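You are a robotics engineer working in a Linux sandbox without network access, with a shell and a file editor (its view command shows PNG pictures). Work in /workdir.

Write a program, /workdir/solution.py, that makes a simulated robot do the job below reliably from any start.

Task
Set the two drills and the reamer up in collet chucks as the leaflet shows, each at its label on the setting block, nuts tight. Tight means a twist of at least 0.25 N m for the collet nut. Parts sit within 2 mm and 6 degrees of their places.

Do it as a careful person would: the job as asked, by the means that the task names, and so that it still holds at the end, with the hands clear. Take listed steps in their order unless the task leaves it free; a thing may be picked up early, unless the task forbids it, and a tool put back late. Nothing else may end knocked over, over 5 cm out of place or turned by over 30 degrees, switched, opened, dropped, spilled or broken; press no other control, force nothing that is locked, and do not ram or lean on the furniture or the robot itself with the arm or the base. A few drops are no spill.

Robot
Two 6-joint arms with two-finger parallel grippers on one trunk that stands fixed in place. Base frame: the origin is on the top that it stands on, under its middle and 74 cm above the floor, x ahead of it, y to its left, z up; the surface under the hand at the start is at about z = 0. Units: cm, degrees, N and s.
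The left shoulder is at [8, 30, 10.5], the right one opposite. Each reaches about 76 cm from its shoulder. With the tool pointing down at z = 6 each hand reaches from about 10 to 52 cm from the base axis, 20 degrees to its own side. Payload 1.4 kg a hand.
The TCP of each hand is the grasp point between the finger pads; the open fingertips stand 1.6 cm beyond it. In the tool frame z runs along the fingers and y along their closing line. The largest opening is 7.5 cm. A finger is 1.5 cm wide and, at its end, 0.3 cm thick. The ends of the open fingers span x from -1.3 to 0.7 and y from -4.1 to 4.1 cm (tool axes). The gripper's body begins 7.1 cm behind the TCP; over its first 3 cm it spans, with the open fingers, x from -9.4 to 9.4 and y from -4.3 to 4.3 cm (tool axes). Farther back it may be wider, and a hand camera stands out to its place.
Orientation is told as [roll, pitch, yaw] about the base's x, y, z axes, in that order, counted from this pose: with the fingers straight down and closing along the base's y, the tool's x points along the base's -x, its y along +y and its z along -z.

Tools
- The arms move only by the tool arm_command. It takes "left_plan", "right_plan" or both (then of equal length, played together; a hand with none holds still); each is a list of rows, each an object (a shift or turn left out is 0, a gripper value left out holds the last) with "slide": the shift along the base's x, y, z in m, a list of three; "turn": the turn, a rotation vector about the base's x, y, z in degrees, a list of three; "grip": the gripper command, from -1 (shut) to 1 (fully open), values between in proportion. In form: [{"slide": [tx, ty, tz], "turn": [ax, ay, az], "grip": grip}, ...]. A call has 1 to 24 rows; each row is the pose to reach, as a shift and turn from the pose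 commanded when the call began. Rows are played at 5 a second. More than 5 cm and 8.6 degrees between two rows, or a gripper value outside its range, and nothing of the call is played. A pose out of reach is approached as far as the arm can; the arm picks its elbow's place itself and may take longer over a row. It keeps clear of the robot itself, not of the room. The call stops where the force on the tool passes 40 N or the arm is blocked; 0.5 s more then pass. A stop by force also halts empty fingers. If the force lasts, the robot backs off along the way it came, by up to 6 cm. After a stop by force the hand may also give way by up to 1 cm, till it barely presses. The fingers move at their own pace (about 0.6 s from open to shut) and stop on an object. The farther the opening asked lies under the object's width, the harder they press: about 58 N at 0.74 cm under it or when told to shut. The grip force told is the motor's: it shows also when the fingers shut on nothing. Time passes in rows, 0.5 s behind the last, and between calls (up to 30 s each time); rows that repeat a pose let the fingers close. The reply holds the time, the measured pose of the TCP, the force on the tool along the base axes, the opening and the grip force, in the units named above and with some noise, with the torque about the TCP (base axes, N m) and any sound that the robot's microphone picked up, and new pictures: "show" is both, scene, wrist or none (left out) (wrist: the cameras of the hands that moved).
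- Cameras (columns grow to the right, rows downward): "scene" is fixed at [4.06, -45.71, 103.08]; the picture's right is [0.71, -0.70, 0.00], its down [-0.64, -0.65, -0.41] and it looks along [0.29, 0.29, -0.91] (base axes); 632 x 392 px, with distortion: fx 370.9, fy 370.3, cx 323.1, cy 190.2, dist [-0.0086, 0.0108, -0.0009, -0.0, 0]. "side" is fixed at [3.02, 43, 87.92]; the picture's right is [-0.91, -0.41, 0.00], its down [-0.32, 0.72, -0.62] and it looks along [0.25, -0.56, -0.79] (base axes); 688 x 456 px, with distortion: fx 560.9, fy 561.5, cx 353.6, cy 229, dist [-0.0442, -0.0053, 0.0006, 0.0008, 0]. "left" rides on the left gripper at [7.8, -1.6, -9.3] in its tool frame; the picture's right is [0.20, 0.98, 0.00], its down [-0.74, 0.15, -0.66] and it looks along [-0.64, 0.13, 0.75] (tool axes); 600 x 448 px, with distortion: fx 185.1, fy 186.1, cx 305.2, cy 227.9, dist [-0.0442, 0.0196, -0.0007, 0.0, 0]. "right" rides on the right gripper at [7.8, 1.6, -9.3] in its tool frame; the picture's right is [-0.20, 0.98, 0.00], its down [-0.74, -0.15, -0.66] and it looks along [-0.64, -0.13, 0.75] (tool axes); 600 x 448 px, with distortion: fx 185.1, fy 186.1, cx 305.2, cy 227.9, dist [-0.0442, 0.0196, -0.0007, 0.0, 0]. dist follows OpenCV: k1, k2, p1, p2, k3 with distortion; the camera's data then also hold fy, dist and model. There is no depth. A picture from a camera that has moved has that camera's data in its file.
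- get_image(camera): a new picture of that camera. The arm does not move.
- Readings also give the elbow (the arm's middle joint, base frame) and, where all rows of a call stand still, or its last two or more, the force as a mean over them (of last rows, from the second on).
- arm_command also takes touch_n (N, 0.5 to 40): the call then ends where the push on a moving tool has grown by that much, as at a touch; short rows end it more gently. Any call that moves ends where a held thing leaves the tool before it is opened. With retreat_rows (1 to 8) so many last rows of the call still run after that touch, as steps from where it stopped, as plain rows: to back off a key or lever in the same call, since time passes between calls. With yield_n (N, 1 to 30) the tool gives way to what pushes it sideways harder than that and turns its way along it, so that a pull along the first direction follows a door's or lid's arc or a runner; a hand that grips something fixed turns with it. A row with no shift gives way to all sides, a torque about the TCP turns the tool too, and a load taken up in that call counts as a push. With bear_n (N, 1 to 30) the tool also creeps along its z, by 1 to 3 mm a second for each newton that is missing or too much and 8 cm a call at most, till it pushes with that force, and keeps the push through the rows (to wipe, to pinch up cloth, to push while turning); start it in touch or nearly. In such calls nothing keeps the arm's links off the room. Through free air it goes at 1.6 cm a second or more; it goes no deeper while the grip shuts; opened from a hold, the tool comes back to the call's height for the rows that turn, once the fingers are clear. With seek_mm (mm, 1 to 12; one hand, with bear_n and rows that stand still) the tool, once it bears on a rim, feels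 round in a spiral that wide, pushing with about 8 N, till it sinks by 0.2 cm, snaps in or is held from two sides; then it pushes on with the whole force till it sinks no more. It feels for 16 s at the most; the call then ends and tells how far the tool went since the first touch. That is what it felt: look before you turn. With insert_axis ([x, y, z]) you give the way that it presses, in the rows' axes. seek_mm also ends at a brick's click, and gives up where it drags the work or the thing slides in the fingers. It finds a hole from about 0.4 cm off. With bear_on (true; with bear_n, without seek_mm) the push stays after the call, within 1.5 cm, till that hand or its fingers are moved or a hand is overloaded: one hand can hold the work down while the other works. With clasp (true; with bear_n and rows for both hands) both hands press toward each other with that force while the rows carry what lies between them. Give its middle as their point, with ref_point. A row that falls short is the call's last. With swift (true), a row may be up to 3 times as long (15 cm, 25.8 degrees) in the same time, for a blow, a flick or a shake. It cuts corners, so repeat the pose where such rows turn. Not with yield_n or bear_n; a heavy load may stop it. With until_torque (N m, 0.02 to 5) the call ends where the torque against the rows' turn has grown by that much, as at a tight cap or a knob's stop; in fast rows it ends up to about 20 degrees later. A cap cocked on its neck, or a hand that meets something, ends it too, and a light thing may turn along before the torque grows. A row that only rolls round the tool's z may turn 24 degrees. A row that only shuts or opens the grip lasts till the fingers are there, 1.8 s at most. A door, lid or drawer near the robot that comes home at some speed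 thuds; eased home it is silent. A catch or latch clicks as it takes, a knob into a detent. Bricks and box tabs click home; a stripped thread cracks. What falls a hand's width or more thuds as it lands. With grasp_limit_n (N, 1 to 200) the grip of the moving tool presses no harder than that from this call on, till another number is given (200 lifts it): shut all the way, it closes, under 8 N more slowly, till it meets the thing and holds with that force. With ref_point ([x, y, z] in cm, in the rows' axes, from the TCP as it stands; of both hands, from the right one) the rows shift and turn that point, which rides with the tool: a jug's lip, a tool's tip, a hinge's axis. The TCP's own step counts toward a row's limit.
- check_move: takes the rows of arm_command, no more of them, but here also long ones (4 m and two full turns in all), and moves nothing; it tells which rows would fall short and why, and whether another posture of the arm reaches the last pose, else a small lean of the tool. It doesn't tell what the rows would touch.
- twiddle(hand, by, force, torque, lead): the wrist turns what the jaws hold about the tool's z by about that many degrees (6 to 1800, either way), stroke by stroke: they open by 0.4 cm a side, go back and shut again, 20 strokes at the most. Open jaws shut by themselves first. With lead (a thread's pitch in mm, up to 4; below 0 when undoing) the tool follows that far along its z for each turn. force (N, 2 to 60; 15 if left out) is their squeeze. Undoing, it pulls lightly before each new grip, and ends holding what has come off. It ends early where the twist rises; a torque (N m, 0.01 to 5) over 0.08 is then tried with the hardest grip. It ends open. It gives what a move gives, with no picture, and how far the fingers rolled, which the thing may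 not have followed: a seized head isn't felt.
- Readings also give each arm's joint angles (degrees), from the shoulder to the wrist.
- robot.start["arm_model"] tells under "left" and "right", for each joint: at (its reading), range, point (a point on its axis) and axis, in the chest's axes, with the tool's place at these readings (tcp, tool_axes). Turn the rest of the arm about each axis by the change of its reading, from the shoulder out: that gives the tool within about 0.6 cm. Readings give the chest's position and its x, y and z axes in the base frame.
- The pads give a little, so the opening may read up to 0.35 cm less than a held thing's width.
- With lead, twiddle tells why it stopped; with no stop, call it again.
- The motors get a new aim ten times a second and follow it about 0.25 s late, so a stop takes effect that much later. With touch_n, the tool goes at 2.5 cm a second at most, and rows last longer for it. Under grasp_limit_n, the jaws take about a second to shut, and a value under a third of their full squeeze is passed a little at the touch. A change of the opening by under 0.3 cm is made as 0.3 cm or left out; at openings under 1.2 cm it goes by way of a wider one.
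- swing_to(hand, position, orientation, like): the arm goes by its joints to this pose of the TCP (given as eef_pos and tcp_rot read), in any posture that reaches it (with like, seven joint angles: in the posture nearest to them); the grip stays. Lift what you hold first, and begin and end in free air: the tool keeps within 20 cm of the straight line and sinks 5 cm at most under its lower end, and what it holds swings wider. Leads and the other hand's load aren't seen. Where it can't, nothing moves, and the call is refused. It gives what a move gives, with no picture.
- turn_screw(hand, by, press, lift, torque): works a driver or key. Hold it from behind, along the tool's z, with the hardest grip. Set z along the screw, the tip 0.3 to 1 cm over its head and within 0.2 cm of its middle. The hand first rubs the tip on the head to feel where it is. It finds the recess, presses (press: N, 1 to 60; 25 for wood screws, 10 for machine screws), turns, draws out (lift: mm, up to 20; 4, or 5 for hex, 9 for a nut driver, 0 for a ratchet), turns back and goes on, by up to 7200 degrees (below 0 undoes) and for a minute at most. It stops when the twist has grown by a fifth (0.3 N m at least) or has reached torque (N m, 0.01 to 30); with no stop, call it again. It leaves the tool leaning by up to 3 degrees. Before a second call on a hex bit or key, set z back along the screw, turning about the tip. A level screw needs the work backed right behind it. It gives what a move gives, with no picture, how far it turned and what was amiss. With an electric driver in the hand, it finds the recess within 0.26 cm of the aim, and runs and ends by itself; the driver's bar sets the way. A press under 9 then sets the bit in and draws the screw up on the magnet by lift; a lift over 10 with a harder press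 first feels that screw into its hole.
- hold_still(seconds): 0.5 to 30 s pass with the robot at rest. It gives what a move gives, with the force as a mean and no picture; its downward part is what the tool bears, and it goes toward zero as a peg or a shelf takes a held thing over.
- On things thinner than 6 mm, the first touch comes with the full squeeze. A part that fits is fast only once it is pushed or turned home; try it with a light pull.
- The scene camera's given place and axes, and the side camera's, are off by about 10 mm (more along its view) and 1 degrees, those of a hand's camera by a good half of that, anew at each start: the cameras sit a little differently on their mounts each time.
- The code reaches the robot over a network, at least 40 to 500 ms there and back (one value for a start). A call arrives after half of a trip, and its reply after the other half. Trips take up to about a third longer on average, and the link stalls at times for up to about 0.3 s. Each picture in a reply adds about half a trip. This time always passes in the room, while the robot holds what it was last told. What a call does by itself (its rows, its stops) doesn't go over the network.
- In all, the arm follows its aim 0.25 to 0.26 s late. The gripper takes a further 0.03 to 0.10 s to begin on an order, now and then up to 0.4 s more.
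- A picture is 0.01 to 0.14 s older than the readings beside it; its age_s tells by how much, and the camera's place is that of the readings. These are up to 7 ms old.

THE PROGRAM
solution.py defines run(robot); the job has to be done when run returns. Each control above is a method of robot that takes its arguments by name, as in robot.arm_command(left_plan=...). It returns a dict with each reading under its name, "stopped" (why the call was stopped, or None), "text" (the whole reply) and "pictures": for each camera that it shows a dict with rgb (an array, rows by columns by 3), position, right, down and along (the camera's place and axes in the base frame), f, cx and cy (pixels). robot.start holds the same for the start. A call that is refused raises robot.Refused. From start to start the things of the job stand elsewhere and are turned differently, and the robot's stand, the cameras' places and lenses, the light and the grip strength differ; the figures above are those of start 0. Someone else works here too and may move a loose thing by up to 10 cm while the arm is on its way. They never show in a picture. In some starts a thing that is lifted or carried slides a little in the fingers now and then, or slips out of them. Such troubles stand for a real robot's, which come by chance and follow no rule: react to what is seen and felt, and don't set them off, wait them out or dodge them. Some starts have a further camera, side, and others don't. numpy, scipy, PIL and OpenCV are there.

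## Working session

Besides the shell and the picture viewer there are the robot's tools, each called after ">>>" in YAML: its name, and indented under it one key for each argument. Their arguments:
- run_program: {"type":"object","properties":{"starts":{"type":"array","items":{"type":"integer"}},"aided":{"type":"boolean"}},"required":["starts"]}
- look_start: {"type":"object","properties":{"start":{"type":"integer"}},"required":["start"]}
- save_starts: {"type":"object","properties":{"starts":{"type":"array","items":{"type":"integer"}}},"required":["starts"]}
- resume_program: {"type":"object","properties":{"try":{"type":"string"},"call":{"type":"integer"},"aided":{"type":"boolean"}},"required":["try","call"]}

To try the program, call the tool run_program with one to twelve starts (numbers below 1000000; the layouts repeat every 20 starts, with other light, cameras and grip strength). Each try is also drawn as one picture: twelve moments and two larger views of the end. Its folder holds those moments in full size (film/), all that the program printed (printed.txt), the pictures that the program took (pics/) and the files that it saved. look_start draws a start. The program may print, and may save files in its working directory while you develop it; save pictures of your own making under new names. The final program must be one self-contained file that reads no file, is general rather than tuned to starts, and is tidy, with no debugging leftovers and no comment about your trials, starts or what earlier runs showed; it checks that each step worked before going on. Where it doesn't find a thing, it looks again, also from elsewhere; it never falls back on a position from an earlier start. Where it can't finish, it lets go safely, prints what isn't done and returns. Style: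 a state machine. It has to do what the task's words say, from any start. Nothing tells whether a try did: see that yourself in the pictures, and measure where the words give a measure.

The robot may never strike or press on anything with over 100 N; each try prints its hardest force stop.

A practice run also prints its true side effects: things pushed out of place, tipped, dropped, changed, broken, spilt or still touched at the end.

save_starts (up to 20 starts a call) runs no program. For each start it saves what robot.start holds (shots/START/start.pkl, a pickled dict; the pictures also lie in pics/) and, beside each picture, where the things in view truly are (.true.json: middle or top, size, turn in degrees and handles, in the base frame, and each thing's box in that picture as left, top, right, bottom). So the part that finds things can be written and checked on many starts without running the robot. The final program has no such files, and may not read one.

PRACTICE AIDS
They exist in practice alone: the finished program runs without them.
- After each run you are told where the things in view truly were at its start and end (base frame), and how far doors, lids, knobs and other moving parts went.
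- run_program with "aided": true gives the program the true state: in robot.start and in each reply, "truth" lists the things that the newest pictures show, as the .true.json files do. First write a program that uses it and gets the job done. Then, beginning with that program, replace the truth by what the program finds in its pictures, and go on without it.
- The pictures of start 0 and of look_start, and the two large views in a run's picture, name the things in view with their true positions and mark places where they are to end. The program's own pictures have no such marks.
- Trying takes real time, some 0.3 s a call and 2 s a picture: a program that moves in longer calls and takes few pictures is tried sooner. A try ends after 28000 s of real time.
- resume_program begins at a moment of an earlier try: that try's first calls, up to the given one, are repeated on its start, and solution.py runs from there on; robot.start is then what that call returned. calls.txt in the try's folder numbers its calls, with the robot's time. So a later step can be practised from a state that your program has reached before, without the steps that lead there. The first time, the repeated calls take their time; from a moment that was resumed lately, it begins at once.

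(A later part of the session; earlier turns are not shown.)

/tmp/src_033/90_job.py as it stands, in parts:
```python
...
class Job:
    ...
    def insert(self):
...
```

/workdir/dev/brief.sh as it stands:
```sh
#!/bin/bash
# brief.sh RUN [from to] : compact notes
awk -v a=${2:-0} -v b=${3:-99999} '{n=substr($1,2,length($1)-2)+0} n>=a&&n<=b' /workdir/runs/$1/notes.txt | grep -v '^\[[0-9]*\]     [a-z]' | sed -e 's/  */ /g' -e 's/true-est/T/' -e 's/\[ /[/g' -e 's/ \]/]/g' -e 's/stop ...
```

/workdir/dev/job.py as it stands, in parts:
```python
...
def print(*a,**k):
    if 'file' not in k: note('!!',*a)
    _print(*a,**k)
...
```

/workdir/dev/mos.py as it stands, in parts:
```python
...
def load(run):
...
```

View /workdir/v/o.png

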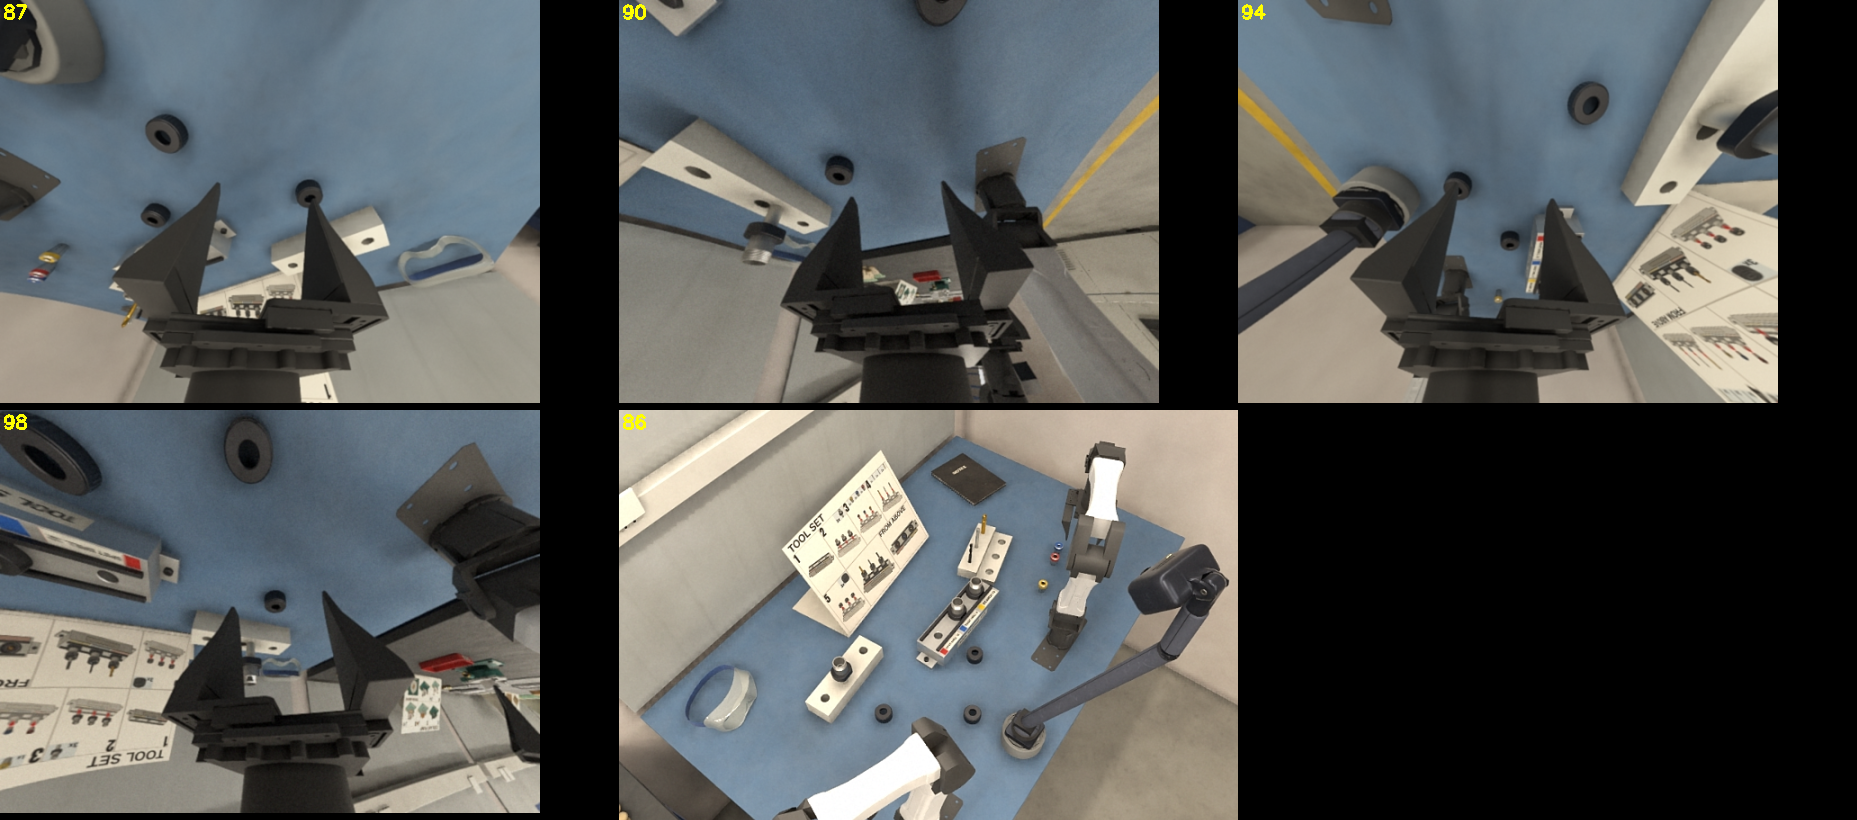

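```bash
cd /workdir && W=200 dev/brief.sh 033_start311 112 192 | grep -v '== '; python3 - <<'E'
import sys; sys.path.insert(0,'dev')
from mos import *
L=load('033_start311')
last=None
for i,(n,k,o) in enumerate(L[:210]):
    for t in (o.get('truth') or []):
        pass
t=[(i,o['truth']) for i,(n,k,o) in enumerate(L[:210]) if o.get('truth')]
print(t[0][1][0])
for i,tr in t:
    if i>76: print(i,[(x.get('name')[:12],x.get('middle') or x.get('top')) for x in tr if 'chuck' in x.get('name','') and 'stand' not in x['name']])
E
```

```text
[112] peer [47.6 10. 1.] from [42.94 -8.13 16.6]
[112] examine [47.6 10. 1.] 2 -0.59 chuck [44. 13. 6.72] tilt 70
[115] peer [43.4 14.8 5.56] from [32.91 22.1 21.02]
[116] peer [43.4 14.8 5.56] from [34.34 5.77 20.95]
[116] examine [43.4 14.8 5.56] 2 -0.55 chuck [42.5 12.1 7.08] tilt 68
[118] peer [30.57 -9.5 5.84] from [19.5 -16.48 21.95]
[121] peer [30.57 -9.5 5.84] from [23.33 0.93 21.27]
[121] examine [30.57 -9.5 5.84] 2 -0.67 chuck [28.47 -11.9 7.27] tilt 70
[125] peer [34. -16. 0.] from [33.86 -24.56 25.83]
[126] peer [54. -10. 0.] from [34.48 -15.47 18.37]
[127] peer [56. -18. 0.] from [36.61 -23.45 18.09]
[130] peer [54. -2. 0.] from [38.2 9.81 17.73]
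[131] peer [19.1 41.35 4.8] from [13.5 35.31 22.87]
[132] peer [19.1 41.35 4.8] from [27.29 39.51 23.06]
[132] examine [19.1 41.35 4.8] 2 -0.88 chuck [22.4 43.75 2.38] tilt 70
[134] peer [20. -14. 0.] from [14.36 -20.37 25.95]
[135] peer [56. -26. 0.] from [36.46 -31.59 18.16]
[136] peer [62.48 -61.13 2.3] from [38.27 -50.53 16.78]
[137] peer [62.48 -61.13 2.3] from [50.64 -37.63 16.68]
[137] examine [62.48 -61.13 2.3] 2 -0.52 chuck [65.78 -62.03 2.38] tilt 70
[138] peer [51.03 -65.53 2.39] from [37.73 -52.3 17.95]
[139] peer [51.03 -65.53 2.39] from [28.94 -63.91 12.7]
[139] examine [51.03 -65.53 2.39] 2 -0.59 chuck [51.03 -62.23 2.1] tilt 90
[141] peer [13.1 41.35 4.8] from [12.63 33.03 23.11]
[142] peer [13.1 41.35 4.8] from [0.41 40.29 20.29]
[142] examine [13.1 41.35 4.8] 2 -0.71 chuck [9.5 37.75 4.5] tilt 180
[145] peer [1.1 35.95 4.5] from [6.26 -1.56 16.54]
[146] peer [1.1 35.95 4.5] from [22.46 16.11 11.64]
[146] examine [1.1 35.95 4.5] 2 -0.32 chuck [4.4 32.35 10.1] tilt 90
[147] peer [60. -8. 0.] from [40.6 -13.39 18.26]
[148] peer [34. -24. 0.] from [33.95 -32.57 25.8]
[149] peer [3.95 37. 4.5] from [7.53 7.93 11.83]
[150] peer [3.95 37. 4.5] from [17.11 10.84 11.54]
[150] examine [3.95 37. 4.5] 2 -0.21 chuck [3.65 33.4 10.1] tilt 90
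[151] peer [3.65 33.4 10.1] from [7.91 0.35 31.74]
[152] peer [3.65 33.4 10.1] from [16.97 7.32 17.21]
[152] examine [3.65 33.4 10.1] 4 -0.3 chuck [5.75 30.4 10.1] tilt 90
[155] peer [9.63 47.62 2.39] from [6.57 39.88 24.72]
[156] peer [9.63 47.62 2.39] from [20.79 39.56 21.67]
[156] examine [9.63 47.62 2.39] 2 -0.34 chuck [11.13 51.22 2.1] tilt 90
[158] peer [52. -14. 0.] from [33.44 -5.45 18.32]
[161] peer [20. -10. 0.] from [11.81 2.08 22.37]
[165] peer [56. 0. 0.] from [36.6 -5.37 18.11]
[166] peer [34. -10. 0.] from [39.57 -16.62 25.78]
[168] peer [51.65 -49.25 4.8] from [36.61 -42.05 17.08]
[169] peer [51.65 -49.25 4.8] from [50.23 -32.46 16.92]
[169] examine [51.65 -49.25 4.8] 2 -0.84 chuck [52.85 -52.85 4.5] tilt 0
[170] peer [63.95 -57.35 4.8] from [43.7 -48.34 14.76]
[171] peer [63.95 -57.35 4.8] from [54.21 -37.46 15.21]
[171] examine [63.95 -57.35 4.8] 2 -0.53 chuck [61.25 -60.95 2.1] tilt 90
[172] peer [57.65 -59.15 4.8] from [35.53 -57.53 14.99]
[173] peer [57.65 -59.15 4.8] from [45.78 -35.53 19.13]
[173] examine [57.65 -59.15 4.8] 2 -0.58 chuck [59.75 -62.45 2.38] tilt 70
[174] peer [58. -32. 0.] from [39.51 -23.57 18.2]
[175] peer [16. -42. 0.] from [2.6 -35.6 22.87]
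[178] peer [8.9 -32.6 4.5] from [21.1 -9.56 18.57]
[179] peer [8.9 -32.6 4.5] from [12.73 -4.34 11.42]
[179] examine [8.9 -32.6 4.5] 2 -0.5 chuck [9.5 -29. 10.14] tilt 70
[182] peer [62. -18. 0.] from [41.74 -16.45 18.31]
[184] peer [22.85 41.35 4.8] from [14.55 40.08 23.09]
[185] peer [22.85 41.35 4.8] from [28. 34.66 22.96]
[185] examine [22.85 41.35 4.8] 2 -0.85 chuck [22.25 44.35 2.38] tilt 70
[187] peer [10. -22. 0.] from [12.45 -2.28 17.78]
[188] peer [52. -6. 0.] from [32.98 -0.33 17.69]
[191] peer [54. -22. 0.] from [35.57 -13.66 18.29]
[191] !! choose: no chuck has been found
[192] grip p [46.5 -19.16 13.9] w 7.49 F [-1.01 -0.6 -0.25] T [0. 0. 0.]
{'name': 'collet chuck', 'centre': [42.5, 20.5, 5.1], 'size': [5.0, 4.2, 9.0], 'yaw': -86.0, 'tilt': 0, 'foot_top_z': [0.6, 9.6]}
77 [('collet chuck', None), ('collet chuck', None), ('collet chuck', None)]
78 [('collet chuck', None), ('collet chuck', None), ('collet chuck', None)]
79 [('collet chuck', None), ('collet chuck', None), ('collet chuck', None)]
80 [('collet chuck', None), ('collet chuck', None), ('collet chuck', None)]
81 [('collet chuck', None), ('collet chuck', None), ('collet chuck', None)]
82 [('collet chuck', None), ('collet chuck', None), ('collet chuck', None)]
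83 [('collet chuck', None), ('collet chuck', None), ('collet chuck', None)]
84 [('collet chuck', None), ('collet chuck', None), ('collet chuck', None)]
85 [('collet chuck', None), ('collet chuck', None), ('collet chuck', None)]
86 [('collet chuck', None), ('collet chuck', None), ('collet chuck', None)]
87 [('collet chuck', None), ('collet chuck', None), ('collet chuck', None)]
88 [('collet chuck', None), ('collet chuck', None), ('collet chuck', None)]
89 [('collet chuck', None), ('collet chuck', None), ('collet chuck', None)]
90 [('collet chuck', None), ('collet chuck', None), ('collet chuck', None)]
91 [('collet chuck', None), ('collet chuck', None), ('collet chuck', None)]
92 [('collet chuck', None), ('collet chuck', None), ('collet chuck', None)]
93 [('collet chuck', None), ('collet chuck', None), ('collet chuck', None)]
94 [('collet chuck', None), ('collet chuck', None), ('collet chuck', None)]
95 [('collet chuck', None), ('collet chuck', None), ('collet chuck', None)]
96 [('collet chuck', None), ('collet chuck', None), ('collet chuck', None)]
97 [('collet chuck', None), ('collet chuck', None), ('collet chuck', None)]
98 [('collet chuck', None), ('collet chuck', None), ('collet chuck', None)]
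99 [('collet chuck', None), ('collet chuck', None), ('collet chuck', None)]
100 [('collet chuck', None), ('collet chuck', None), ('collet chuck', None)]
101 [('collet chuck', None), ('collet chuck', None), ('collet chuck', None)]
102 [('collet chuck', None), ('collet chuck', None), ('collet chuck', None)]
103 [('collet chuck', None), ('collet chuck', None), ('collet chuck', None)]
104 [('collet chuck', None), ('collet chuck', None), ('collet chuck', None)]
105 [('collet chuck', None), ('collet chuck', None), ('collet chuck', None)]
106 [('collet chuck', None), ('collet chuck', None), ('collet chuck', None)]
107 [('collet chuck', None), ('collet chuck', None), ('collet chuck', None)]
108 [('collet chuck', None), ('collet chuck', None), ('collet chuck', None)]
109 [('collet chuck', None), ('collet chuck', None), ('collet chuck', None)]
110 [('collet chuck', None), ('collet chuck', None), ('collet chuck', None)]
111 [('collet chuck', None), ('collet chuck', None), ('collet chuck', None)]
112 [('collet chuck', None), ('collet chuck', None), ('collet chuck', None)]
113 [('collet chuck', None), ('collet chuck', None), ('collet chuck', None)]
114 [('collet chuck', None), ('collet chuck', None), ('collet chuck', None)]
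115 [('collet chuck', None), ('collet chuck', None), ('collet chuck', None)]
116 [('collet chuck', None), ('collet chuck', None), ('collet chuck', None)]
117 [('collet chuck', None), ('collet chuck', None), ('collet chuck', None)]
118 [('collet chuck', None), ('collet chuck', None), ('collet chuck', None)]
119 [('collet chuck', None), ('collet chuck', None), ('collet chuck', None)]
120 [('collet chuck', None), ('collet chuck', None), ('collet chuck', None)]
121 [('collet chuck', None), ('collet chuck', None), ('collet chuck', None)]
122 [('collet chuck', None), ('collet chuck', None), ('collet chuck', None)]
123 [('collet chuck', None), ('collet chuck', None), ('collet chuck', None)]
124 [('collet chuck', None), ('collet chuck', None), ('collet chuck', None)]
125 [('collet chuck', None), ('collet chuck', None), ('collet chuck', None)]
126 [('collet chuck', None), ('collet chuck', None), ('collet chuck', None)]
127 [('collet chuck', None), ('collet chuck', None), ('collet chuck', None)]
128 [('collet chuck', None), ('collet chuck', None), ('collet chuck', None)]
129 [('collet chuck', None), ('collet chuck', None), ('collet chuck', None)]
130 [('collet chuck', None), ('collet chuck', None), ('collet chuck', None)]
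131 [('collet chuck', None), ('collet chuck', None), ('collet chuck', None)]
132 [('collet chuck', None), ('collet chuck', None), ('collet chuck', None)]
133 [('collet chuck', None), ('collet chuck', None), ('collet chuck', None)]
134 [('collet chuck', None), ('collet chuck', None), ('collet chuck', None)]
135 [('collet chuck', None), ('collet chuck', None), ('collet chuck', None)]
136 [('collet chuck', None), ('collet chuck', None), ('collet chuck', None)]
137 [('collet chuck', None), ('collet chuck', None), ('collet chuck', None)]
138 [('collet chuck', None), ('collet chuck', None), ('collet chuck', None)]
139 [('collet chuck', None), ('collet chuck', None), ('collet chuck', None)]
140 [('collet chuck', None), ('collet chuck', None), ('collet chuck', None)]
141 [('collet chuck', None), ('collet chuck', None), ('collet chuck', None)]
142 [('collet chuck', None), ('collet chuck', None), ('collet chuck', None)]
143 [('collet chuck', None), ('collet chuck', None), ('collet chuck', None)]
144 [('collet chuck', None), ('collet chuck', None), ('collet chuck', None)]
145 [('collet chuck', None), ('collet chuck', None), ('collet chuck', None)]
146 [('collet chuck', None), ('collet chuck', None), ('collet chuck', None)]
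147 [('collet chuck', None), ('collet chuck', None), ('collet chuck', None)]
148 [('collet chuck', None), ('collet chuck', None), ('collet chuck', None)]
149 [('collet chuck', None), ('collet chuck', None), ('collet chuck', None)]
150 [('collet chuck', None), ('collet chuck', None), ('collet chuck', None)]
151 [('collet chuck', None), ('collet chuck', None), ('collet chuck', None)]
152 [('collet chuck', None), ('collet chuck', None), ('collet chuck', None)]
153 [('collet chuck', None), ('collet chuck', None), ('collet chuck', None)]
154 [('collet chuck', None), ('collet chuck', None), ('collet chuck', None)]
155 [('collet chuck', None), ('collet chuck', None), ('collet chuck', None)]
156 [('collet chuck', None), ('collet chuck', None), ('collet chuck', None)]
157 [('collet chuck', None), ('collet chuck', None), ('collet chuck', None)]
158 [('collet chuck', None), ('collet chuck', None), ('collet chuck', None)]
159 [('collet chuck', None), ('collet chuck', None), ('collet chuck', None)]
160 [('collet chuck', None), ('collet chuck', None), ('collet chuck', None)]
161 [('collet chuck', None), ('collet chuck', None), ('collet chuck', None)]
162 [('collet chuck', None), ('collet chuck', None), ('collet chuck', None)]
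163 [('collet chuck', None), ('collet chuck', None), ('collet chuck', None)]
164 [('collet chuck', None), ('collet chuck', None), ('collet chuck', None)]
165 [('collet chuck', None), ('collet chuck', None), ('collet chuck', None)]
166 [('collet chuck', None), ('collet chuck', None), ('collet chuck', None)]
167 [('collet chuck', None), ('collet chuck', None), ('collet chuck', None)]
168 [('collet chuck', None), ('collet chuck', None), ('collet chuck', None)]
169 [('collet chuck', None), ('collet chuck', None), ('collet chuck', None)]
170 [('collet chuck', None), ('collet chuck', None), ('collet chuck', None)]
171 [('collet chuck', None), ('collet chuck', None), ('collet chuck', None)]
172 [('collet chuck', None), ('collet chuck', None), ('collet chuck', None)]
173 [('collet chuck', None), ('collet chuck', None), ('collet chuck', None)]
174 [('collet chuck', None), ('collet chuck', None), ('collet chuck', None)]
175 [('collet chuck', None), ('collet chuck', None), ('collet chuck', None)]
176 [('collet chuck', None), ('collet chuck', None), ('collet chuck', None)]
177 [('collet chuck', None), ('collet chuck', None), ('collet chuck', None)]
178 [('collet chuck', None), ('collet chuck', None), ('collet chuck', None)]
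179 [('collet chuck', None), ('collet chuck', None), ('collet chuck', None)]
180 [('collet chuck', None), ('collet chuck', None), ('collet chuck', None)]
181 [('collet chuck', None), ('collet chuck', None), ('collet chuck', None)]
182 [('collet chuck', None), ('collet chuck', None), ('collet chuck', None)]
183 [('collet chuck', None), ('collet chuck', None), ('collet chuck', None)]
184 [('collet chuck', None), ('collet chuck', None), ('collet chuck', None)]
185 [('collet chuck', None), ('collet chuck', None), ('collet chuck', None)]
186 [('collet chuck', None), ('collet chuck', None), ('collet chuck', None)]
187 [('collet chuck', None), ('collet chuck', None), ('collet chuck', None)]
188 [('collet chuck', None), ('collet chuck', None), ('collet chuck', None)]
189 [('collet chuck', None), ('collet chuck', None), ('collet chuck', None)]
190 [('collet chuck', None), ('collet chuck', None), ('collet chuck', None)]
191 [('collet chuck', None), ('collet chuck', None), ('collet chuck', None)]
192 [('collet chuck', None), ('collet chuck', None), ('collet chuck', None)]
193 [('collet chuck', None), ('collet chuck', None), ('collet chuck', None)]
194 [('collet chuck', None), ('collet chuck', None), ('collet chuck', None)]
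195 [('collet chuck', None), ('collet chuck', None), ('collet chuck', None)]
196 [('collet chuck', None), ('collet chuck', None), ('collet chuck', None)]
197 [('collet chuck', None), ('collet chuck', None), ('collet chuck', None)]
198 [('collet chuck', None), ('collet chuck', None), ('collet chuck', None)]
199 [('collet chuck', None), ('collet chuck', None), ('collet chuck', None)]
200 [('collet chuck', None), ('collet chuck', None), ('collet chuck', None)]
201 [('collet chuck', None), ('collet chuck', None), ('collet chuck', None)]
202 [('collet chuck', None), ('collet chuck', None), ('collet chuck', None)]
203 [('collet chuck', None), ('collet chuck', None), ('collet chuck', None)]
204 [('collet chuck', None), ('collet chuck', None), ('collet chuck', None)]
205 [('collet chuck', None), ('collet chuck', None), ('collet chuck', None)]
206 [('collet chuck', None), ('collet chuck', None), ('collet chuck', None)]
207 [('collet chuck', None), ('collet chuck', None), ('collet chuck', None)]
208 [('collet chuck', None), ('collet chuck', None), ('collet chuck', None)]
209 [('collet chuck', None), ('collet chuck', None), ('collet chuck', None)]
```

```bash
cd /workdir && python3 - <<'E'
import sys; sys.path.insert(0,'dev')
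from mos import *
L=load('033_start311')
last=None
for i,(n,k,o) in enumerate(L[:210]):
    if i>76 and o.get('truth'):
        c=[(x['centre'],x['tilt']) for x in o['truth'] if x['name']=='collet chuck' and x['centre'][1]>-8]
        if c!=last: print(i,n,c)
        last=c
E
python3 dev/mos.py 033_start311 3 0.9 101 104 108 112 115 116 195
```

```text
77 arm_command [([42.5, 20.5, 5.1], 0)]
78 arm_command [([41.9, 20.6, 10.2], 1)]
79 arm_command [([41.8, 14.4, 11.7], 0)]
80 arm_command [([41.7, 14.4, 9.1], 0)]
101 arm_command [([32.7, 9.2, 3.7], 107)]
102 arm_command [([21.8, 7.9, 2.1], 90)]
207 arm_command [([22.2, 7.0, 3.2], 79)]
208 arm_command [([30.1, -7.2, 9.3], 2)]
209 arm_command [([30.1, -7.3, 9.3], 2)]
```

View /workdir/v/o.png

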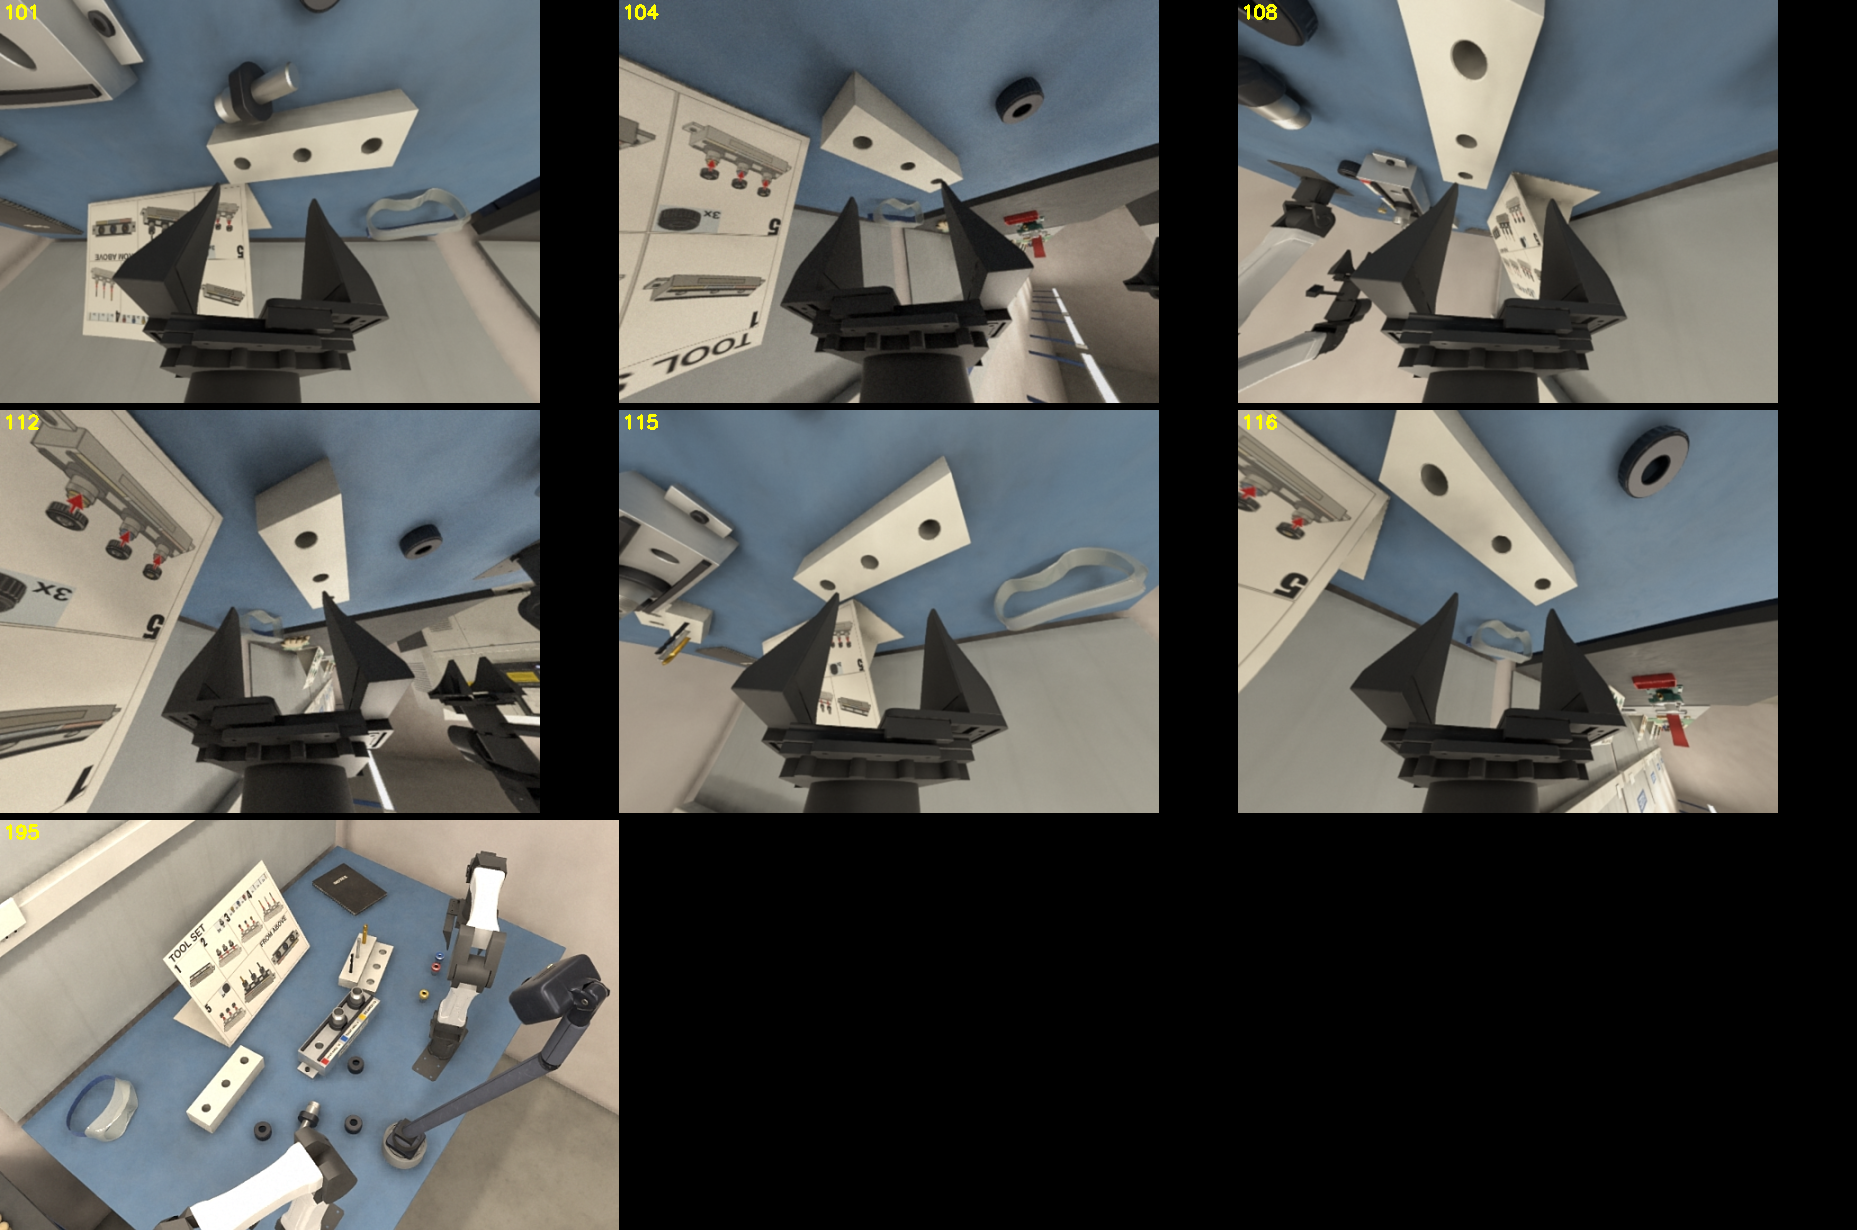

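```bash
cd /workdir && cat src/80_plans.py
```

```text
# ---------------------------------------------------------------- choosing how to take and place a part

PITCHES = (8, 15, 25, 35, 45, 53, 60, 75, 90, 105, 118, 128, 140, 155, 170,
           -15, -35, -50, -60, -75, -90, -110, -130, -142, -155)
STAND_OFF, LEAST_GAP, TIGHT_GAP, TIGHT_PLAY = 5.5, 0.3, 0.08, 0.9
STROKE_OPENING, STROKE_STAND_OFF = NUT_HOLD.width + 1.2, 2.5
THREAD_PITCH, TIGHT_TORQUE, FULL_TURN, MOST_TURN, MOST_STROKES = 0.15, 0.5, 1460, 2400, 200


@cache
def adjusted(shape, hold, pitch, hand):
    """A hold, moved along the part until the fingers miss the rest of it; None if they never do."""
    for rise in (0, 0.3, 0.6, 0.9):
        moved = replace(hold, height=hold.height + rise)
        clouds = [moved.grasp(azimuth, pitch).local(shape.cloud) for azimuth in (0, 45, 90)]
        if hand.gaps(np.vstack(clouds), hold.width + (0.9 if hold.width < 4.3 else 1.3)).min() > 0.28:
            return moved
    return None


def grasps(shape, holds, pose, hand):
    """The grasps that come from above, each no deeper than what the part rests on allows."""
    first = bearing(-pose.R[2]) if abs(pose.axis[2]) < 0.95 else 0
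    floor = max((pose @ shape.corners)[:, 2].min(), 0)
    for hold in holds:
        tips = hand.extremes(hold.opening)[0]
        for azimuth, pitch in itertools.product(first + np.arange(0, 360, 15), (90, -90) if hold.roll else PITCHES):
            tool = pose @ hold.grasp(azimuth, pitch)
            if tool.axis[2] < -0.45 and abs(tool.R[2, 1]) < 0.55:
                depth = round(hold.depth + max(floor + 0.15 - (tool @ tips)[:, 2].min(), 0) / -tool.axis[2], 1)
                fitted = depth < 1.55 and adjusted(shape, replace(hold, depth=depth), pitch, hand)
                if fitted:
                    yield fitted, azimuth, pitch


def strain(arm, tools):
    """A cost for how near some tool poses bring an arm to its limits."""
    postures = [arm.linkage.joints_for(tool) for tool in tools]
    least = min(map(slack, postures))
    if least < 2.5:
        return np.inf
    return 3 / least + 0.5 * (postures[0][5] / 100) ** 2 + 0.5 * ((postures[0][4] - 90) / 50) ** 2


def crowding(room, tools, width, least=LEAST_GAP):
    """A cost for how near some tool poses bring an arm to other things and to its own foot."""
    postures = [room.arm.linkage.joints_for(tool) for tool in tools]
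    gap = min(room.gap(q, width) for q in postures)
    if gap < least:
        return np.inf
    return max(0.7 / gap - 0.35, 0) + 6 * max(2.2 - min(room.own_gaps(q, width)[0] for q in postures), 0)


def cheapest(options):
    """Of (first cost, functions for further costs, item), the least total cost and its item."""
    best = np.inf, None
    for cost, further, item in sorted(options, key=lambda option: option[0]):
        for each in further:
            cost += each() if cost < best[0] else 0
        if cost < best[0]:
            best = cost, item
    return best


@dataclass
class Transfer:
    """One arm takes a part with a grasp and sets it down in a seat."""
    arm: Arm
    part: Part
    hold: Hold
    grasp: Pose
    seat: Seat
    planned: Pose
    spin: float = 0.0

    def taking(self):
        """The grasp follows the part's place and axis, but not its spin."""
        pose = self.part.pose
        return Pose(pose.p, turning(self.planned.axis, pose.axis) @ self.planned.R) @ self.grasp

    def placing(self, lift):
        return self.seat.pose(self.spin, lift) @ self.part.placement.inverse

    @property
    def above(self):
        return self.seat.misfit(self.part)[1]

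    @property
    def droops(self):
        """Whether the part's weight may swing it between the pads."""
        return self.part.shape is CHUCK and self.planned.axis[2] < 0.9

    @property
    def outdated(self):
        """Whether the part lies otherwise than planned for; the spin of a lying one is too unsure to count."""
        pose = self.part.pose
        distance, degrees = self.planned.gap(pose)
        return distance > 1 or (degrees if pose.axis[2] > 0.9 else angle(pose.axis, self.planned.axis)) > 8


@dataclass
class Push:
    """One arm shifts a part with its shut fingertips, from a pose behind the part's centre."""
    arm: Arm
    part: Part
    behind: Pose
    shift: np.ndarray

    def taking(self):
        return self.behind.shifted(self.part.centre)


@dataclass
class Stroke:
    """One arm screws a nut on by turning it, time and again, from the first azimuth to the last."""
    arm: Arm
    nut: Part
    pitch: float
    first: float
    last: float
    count: int = 0

    @property
    def middle(self):
        return (self.first + self.last) / 2

    @property
    def azimuth(self):
        return self.middle + wrap(bearing(-self.arm.pose.R[:, 0]) - self.middle)

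    def tool(self, azimuth):
        return Pose(self.nut.carrier.pose @ (Z * self.nut.placement.p[2])) @ NUT_HOLD.grasp(azimuth, self.pitch)

    def swing(self, end, step=7.8):
        count = int(abs(end - self.azimuth) / step) + 1
        return self.arm.postures(map(self.tool, [*np.linspace(self.azimuth, end, count + 1)[1:], end]))

    def reach(self, end):
        self.arm.play([self.arm.linkage.q] + self.swing(end), STROKE_OPENING, 0.3)

    def turn(self, end, opening, step=7.8, **options):
        """Grip the nut and turn it; whether the twist stopped that."""
        arm, nut, start = self.arm, self.nut, self.azimuth
        self.count += 1
        if self.count > MOST_STROKES:
            raise Setback('the nut does not get tight')
        reply = arm.play([arm.linkage.q] * 2 + self.swing(end, step), opening, 0.3, **options)
        if abs(arm.width - NUT_HOLD.width) > 0.25:
            raise Setback('the fingers do not have the nut')
        nut.turned += start - self.azimuth
        sunk = THREAD_PITCH * np.clip(nut.turned, 0, FULL_TURN) / 360
        nut.placement = Pose(Z * (NUT_KIND.seat - sunk), nut.placement.R)
        return reply['stopped']

    def screw_on(self):
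        """Turn with a light grip until the nut resists, then bit by bit with the hardest until it is tight."""
        nut = self.nut
        while not nut.tight and nut.turned < MOST_TURN:
            self.reach(self.first)
            squeeze, step = (0.35, 7.8) if nut.turned < FULL_TURN - 250 else (0.6, 4)
            stopped = self.turn(self.last, NUT_HOLD.width - squeeze, step, until_torque=0.3)
            while stopped and not nut.tight and self.azimuth > self.last - 3:
                self.turn(self.azimuth - 3, 0)
                nut.tight = self.arm.torque[2] > TIGHT_TORQUE

    def screw_off(self):
        self.nut.tight = False
        for _ in range(int((self.nut.turned + 90) / (self.first - self.last)) + 1):
            self.reach(self.last)
            self.turn(self.first, 0, until_torque=1.2)


class Planner:
    """Chooses arms, grasps, resting places and viewpoints, shunning the tool poses that have failed."""

    def __init__(self, chart):
        self.chart, self.cell = chart, chart.cell
        self.shunned = []

    def shun(self, tool):
        return sum(2 * np.exp(-norm(np.divide(tool.gap(other), (4, 25))) ** 2) for other in self.shunned)

    def effort(self, arm, tools):
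        cost = strain(arm, tools)
        return cost + self.shun(tools[0]) if cost < np.inf else cost

    def lift_for(self, kind, pose):
        """How far a part has to rise to be free of its hole and of the bench."""
        if any(norm(berth.place - pose.p) < 1 for berth in self.chart.berths(kind)):
            return 5.2 if kind is CHUCK_KIND else 4.7 if kind in TOOL_KINDS else 4.2
        return 2.5

    def takings(self, part, pose, holds, least_gap=LEAST_GAP):
        """Ways to take a part: a first cost, a function for the cost of crowding, the arm, the hold and its angles."""
        lift, options = self.lift_for(part.kind, pose), []
        for arm in self.cell.arms:
            room = Room(arm, [part], alone=True)
            for hold, azimuth, pitch in grasps(part.shape, holds, pose, arm.hand.shape):
                tool = pose @ hold.grasp(azimuth, pitch)
                tools = [tool, backed(tool, 2.5), backed(tool, STAND_OFF), tool.shifted(Z * lift)]
                cost = self.effort(arm, tools) + abs(tool.R[2, 1]) * (pose.axis[2] < 0.9)
                cost += 2 * (hold.play == TIGHT_PLAY) + abs(hold.height - part.shape.centre[2]) / 4
                if cost < np.inf:
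                    crowded = cache(partial(crowding, room, tools, hold.opening, least_gap))
                    options.append((cost, crowded, arm, hold, azimuth, pitch))
        return options

    def placing(self, room, seat, grasp, hold, least_gap=LEAST_GAP):
        """The least cost of setting down a part that is grasped so, and the spin for it."""
        options = []
        for spin in seat.spins:
            low, high = (seat.pose(spin, lift) @ grasp for lift in (0, seat.entry + 1.5))
            tools = [low, high, backed(low, 3.5)]
            cost = self.effort(room.arm, tools) if low.axis[2] < 0.1 else np.inf
            options.append((cost, [partial(crowding, room, tools, hold.opening, least_gap)], spin))
        return cheapest(options)

    def room_at(self, arm, part, seat):
        return Room(arm, [part, *self.chart.stack(seat.station)], alone=True)

    def direct(self, part, pose, seat, takings):
        """The least cost of bringing a part from a pose to a seat in one go, and the way to do it."""
        rooms, options = {arm: self.room_at(arm, part, seat) for arm in self.cell.arms}, []

        @cache
        def placing(arm, hold, azimuth, pitch):
            return self.placing(rooms[arm], seat, hold.grasp(azimuth, pitch), hold)[0]

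        for cost, crowded, arm, hold, azimuth, pitch in takings:
            grasp = hold.grasp(azimuth, pitch)
            slant = abs(pitch - 10) if seat.carrier else angle(pose.R @ grasp.axis, -Z)
            further = crowded, partial(placing, arm, hold, azimuth if len(seat.spins) < 3 else 0, pitch)
            options.append((cost + min(slant / 35, slant / 100 + 0.9) ** 2, further[::-1 if seat.carrier else 1],
                            Transfer(arm, part, hold, grasp, seat, pose)))
        return cheapest(options)

    def free_spots(self, part, near):
        """Some free spots in the middle of the bench, the roomiest and nearest first."""
        spots = grid((18, 44), (-50, 26), 4)
        free = np.minimum(Room(self.cell.right, [part], alone=True).tree.query(spots + 2 * Z)[0], 11)
        order = np.argsort(np.linalg.norm(spots - near, axis=1) / 8 - free)
        chosen = []
        for spot in spots[order][free[order] > 6.5]:
            if len(chosen) < 6 and all(norm(spot - other) > 9 for other in chosen):
                chosen.append(spot)
        return chosen

    def rests(self, part, leans):
        """Seats on the bench: upright; lying, let go with the upper end raised by each of the leans; upside down."""
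        shape = part.shape
        spots = self.free_spots(part, (part.centre + self.chart.block.centre) / 2)
        lying = nearest_rest(shape, ON_SIDE).pose.R

        def resting(spot, R):
            return Pose(spot - (R @ shape.centre) * (1, 1, 0) - Z * (shape.corners @ R[2]).min(), R)

        def standing(R):
            poses = [resting(spot, R) for spot in spots if shape is NUT or shape in COLLETS]
            return [Seat(pose, settled=pose) for pose in poses]

        yield from standing(np.eye(3))
        for lean, spot, heading in itertools.product(leans, spots, range(0, 360, 45)):
            let_go, settled = (resting(spot, about(Z, heading) @ about(X, -each) @ lying) for each in (lean, 0))
            yield Seat(let_go, settled=settled)
        yield from standing(about(X, 180))

    def onward(self, part, pose, seats):
        """The cheapest move from a pose into one of the seats; the earlier ones are preferred."""
        best, takings = (np.inf, None), self.takings(part, pose, part.kind.holds[:1])
        for rank, seat in enumerate(self.chart.vacant(seats, part)):
            extra = 1.2 * rank + 1.5 * (seat.station is None)
            if extra < best[0]:
                cost, transfer = self.direct(part, pose, seat, takings)
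                best = min(best, (cost + extra, transfer), key=lambda option: option[0])
        return best

    def relay(self, part):
        """A first leg to a rest on the bench from which the part can be brought further, or which has more room."""
        holds = [*part.kind.holds, *(replace(hold, play=TIGHT_PLAY) for hold in part.kind.holds)]
        takings = self.takings(part, part.pose, holds, TIGHT_GAP)
        seats = self.chart.perches(part.kind) or self.chart.seats(part.kind)
        inverted, best = part.pose.axis[2] < -0.7, (np.inf, None)
        for rest in self.rests(part, (0, -12, -24) if inverted else (0,)):
            first, transfer = self.direct(part, part.pose, rest, takings)
            if first < best[0]:
                second = min(self.onward(part, rest.settled, seats)[0], 30) + rest.pose().gap(rest.settled)[1] / 20
                best = min(best, (first + second, transfer), key=lambda option: option[0])
                if best[0] < 7 or second < 4:
                    break
        return best[1]

    def transfer(self, kind):
        """The next move toward setting in a part of this kind, or None. Fallen ones go first."""
        seats = self.chart.seats(kind) + self.chart.perches(kind)
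        parts = [part for part in self.chart.loose if part.kind is kind]
        parts.sort(key=lambda part: apart(part.centre, self.chart.block.centre))
        fallen = [part for part in parts if part.pose.axis[2] < 0.9 or part.pose.p[2] > 1.2]
        for group in [[part] for part in fallen] + [[part for part in parts if part not in fallen]]:
            options = (self.onward(part, part.pose, seats) for part in group)
            transfer = min(options, key=lambda option: option[0], default=(0, None))[1]
            if transfer:
                return transfer
        return next(filter(None, map(self.relay, parts)), None)

    def push(self, part):
        """A push that brings a part from where it cannot be taken toward where it can, or None."""
        shape, pose, options = part.shape, part.pose, []
        cloud, rooms = pose @ shape.cloud, [Room(arm, [part], alone=True) for arm in self.cell.arms]
        aim = Pose(part.centre - Z * min(part.centre[2] - cloud[:, 2].min() - 0.35, 0.5))
        angles = itertools.product((0, 90, -90), range(0, 360, 30), (0, 20, 35, 50, 60, -25))
        tools = [aim @ Hold(0, 1.55, 0, roll).grasp(azimuth, pitch) for roll, azimuth, pitch in angles]

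        @cache
        def prospect(*shift):
            gaps = [rooms[0].load_gap(shape, pose.shifted(step + Z * 0.3)) for step in np.linspace(0 * Z, shift, 9)]
            if min(gaps) < min(gaps[0], 0) - 0.2:
                return np.inf
            takings = self.takings(part, pose.shifted(shift), part.kind.holds)
            least = cheapest((cost, [crowded], None) for cost, crowded, *_ in takings)[0]
            return min(least, 14 - gaps[-1]) + norm(vec(*shift)) / 4

        for room, tool, heading in itertools.product(rooms, tools, bearing(pose.axis) + np.arange(0, 360, 30)):
            way = about(Z, heading) @ X
            starts = (tool.shifted(-way * back) for back in np.arange(0.5, shape.reach + 2.5, 0.5))
            start = strain(room.arm, [tool]) < np.inf and next(
                (start for start in starts if room.arm.hand.shape.gaps(start.local(cloud), 0).min() > 0.3), None)
            for shift in (way * 3, way * 7) if start else ():
                start = start.shifted(Z * max(0.25 - (start @ HandShape.TIP.corners)[:, 2].min(), 0))
                stops = [start, start.shifted(shift / 2), start.shifted(shift), backed(start, STAND_OFF)]
                further = partial(crowding, room, stops, 0, 0.2), partial(prospect, *shift)
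                push = Push(room.arm, part, start.shifted(-part.centre), shift)
                options.append((self.effort(room.arm, stops), further, push))
        return cheapest(options)[1]

    def destination(self, move, giving_up):
        """The move, with a seat and a spin for the part as it now lies in the fingers: as planned, or any other."""
        part, chart = move.part, self.chart
        others = chart.vacant(chart.seats(part.kind) + chart.perches(part.kind), part) if move.seat.carrier else []
        seats = [] if giving_up else [move.seat, *others]
        for seat in itertools.chain(seats, self.rests(part, (0, 15, 30, 45, 60, 90))):
            room = self.room_at(move.arm, part, seat)
            room.load = None
            finer = replace(seat, spins=range(0, 360, 5)) if seat.spins == Seat.spins else seat
            spin = self.placing(room, finer, part.placement.inverse, move.hold, TIGHT_GAP)[1]
            if spin is not None:
                return replace(move, seat=seat, spin=spin)
        return None

    def stroke(self, nut):
        """The widest stroke for turning a nut, or None."""
        options, centre = [], Pose(nut.pose.p)
        for arm in self.cell.arms:
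            room = Room(arm, self.chart.stack(nut.station), alone=True)
            azimuths = bearing(nut.centre - foot(arm.side)) + np.arange(-100, 101, 10)
            for pitch in (0, 8, 15, 25, 35, 45):
                span = []
                for azimuth in azimuths:
                    tools = [centre.shifted(Z * lift) @ NUT_HOLD.grasp(azimuth, pitch) for lift in (0.3, -0.7)]
                    free = strain(arm, tools) < 1.6 and crowding(room, tools, STROKE_OPENING) < 0.6
                    span = span[-15:] + [azimuth] if free else []
                    if len(span) > 3:
                        middle = centre @ NUT_HOLD.grasp(np.mean(span), pitch)
                        cost = pitch / 6 - len(span) + 2 * self.effort(arm, [backed(middle, STROKE_STAND_OFF)])
                        options.append((cost, (), Stroke(arm, nut, pitch, span[-1], span[0])))
        return cheapest(options)[1]

    def vantage(self, point, distance, eyes):
        """An arm and a tool pose from which to see a point, unlike the earlier eyes if that can be."""
        around = point + ring(1.2, 0.5, 6)[:, :3]
        options = []

        def covered(eye):
            return 6 * self.cell.behind_things(eye, around).mean()

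        for arm in self.cell.arms:
            room = Room(arm, alone=True)
            for azimuth, pitch, more in itertools.product(range(0, 360, 20), (0, 15, 30, 45, 60), (0, 4, 10, 20)):
                tool = Pose(point) @ Hold(0, distance + more, 0).grasp(azimuth, pitch)
                eye = tool @ arm.camera.placement.p
                alike = sum(max(1 - angle(eye - point, other - point) / 45, 0) for other in eyes)
                cost = self.effort(arm, [tool]) + 3 * alike + pitch / 40 + more / 8 if tool.p[2] > 11.5 else np.inf
                options.append((cost, [partial(covered, eye), partial(crowding, room, [tool], 7.5, 1.2)], (arm, tool)))
        return cheapest(options)[1]

    def outpost(self, move):
        """A tool pose from which the idle hand sees a part over its seat, across the view of the hand that holds it."""
        holder, arm, seat = move.arm, move.arm.other, move.seat
        point = seat.pose(0, seat.entry + 1).p
        upright, sight = point + np.outer((-0.5, 0.5, 1.5, 2.5), Z), bearing(holder.camera.pose.p - point)
        room, own, options = Room(arm), [move.part, *self.chart.stack(seat.station)], []
        others = [part.centre - point for part in self.chart.parts if part.station is not None and part not in own]

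        def covered(eye):
            in_line = any(abs(cross(unit(eye - point), other)[2]) < 2.2 for other in others)
            return 1.5 * in_line + 6 * (self.cell.behind_things(eye, upright, own) | holder.hides(eye, upright)).mean()

        def in_the_way(tool):
            shifts = Z * 6, Z * (seat.entry + 1.5), holder.pose.axis * 6
            return 0 if min(room.hand_gap(tool.shifted(shift), 7.5) for shift in shifts) > 1 else np.inf

        for azimuth, pitch, distance in itertools.product(range(0, 360, 15), (35, 45, 55, 62), (11, 14, 18, 24)):
            tool = Pose(point) @ Hold(0, distance, 0).grasp(azimuth, pitch)
            eye = tool @ arm.camera.placement.p
            cost = self.effort(arm, [tool]) + 5 * np.cos((bearing(eye - point) - sight) * DEG) ** 2
            further = partial(covered, eye), partial(crowding, room, [tool], 7.5, 2), partial(in_the_way, tool)
            options.append((cost + distance / 8 - pitch / 60 + 1, further, tool))
        return cheapest(options)[1]
```

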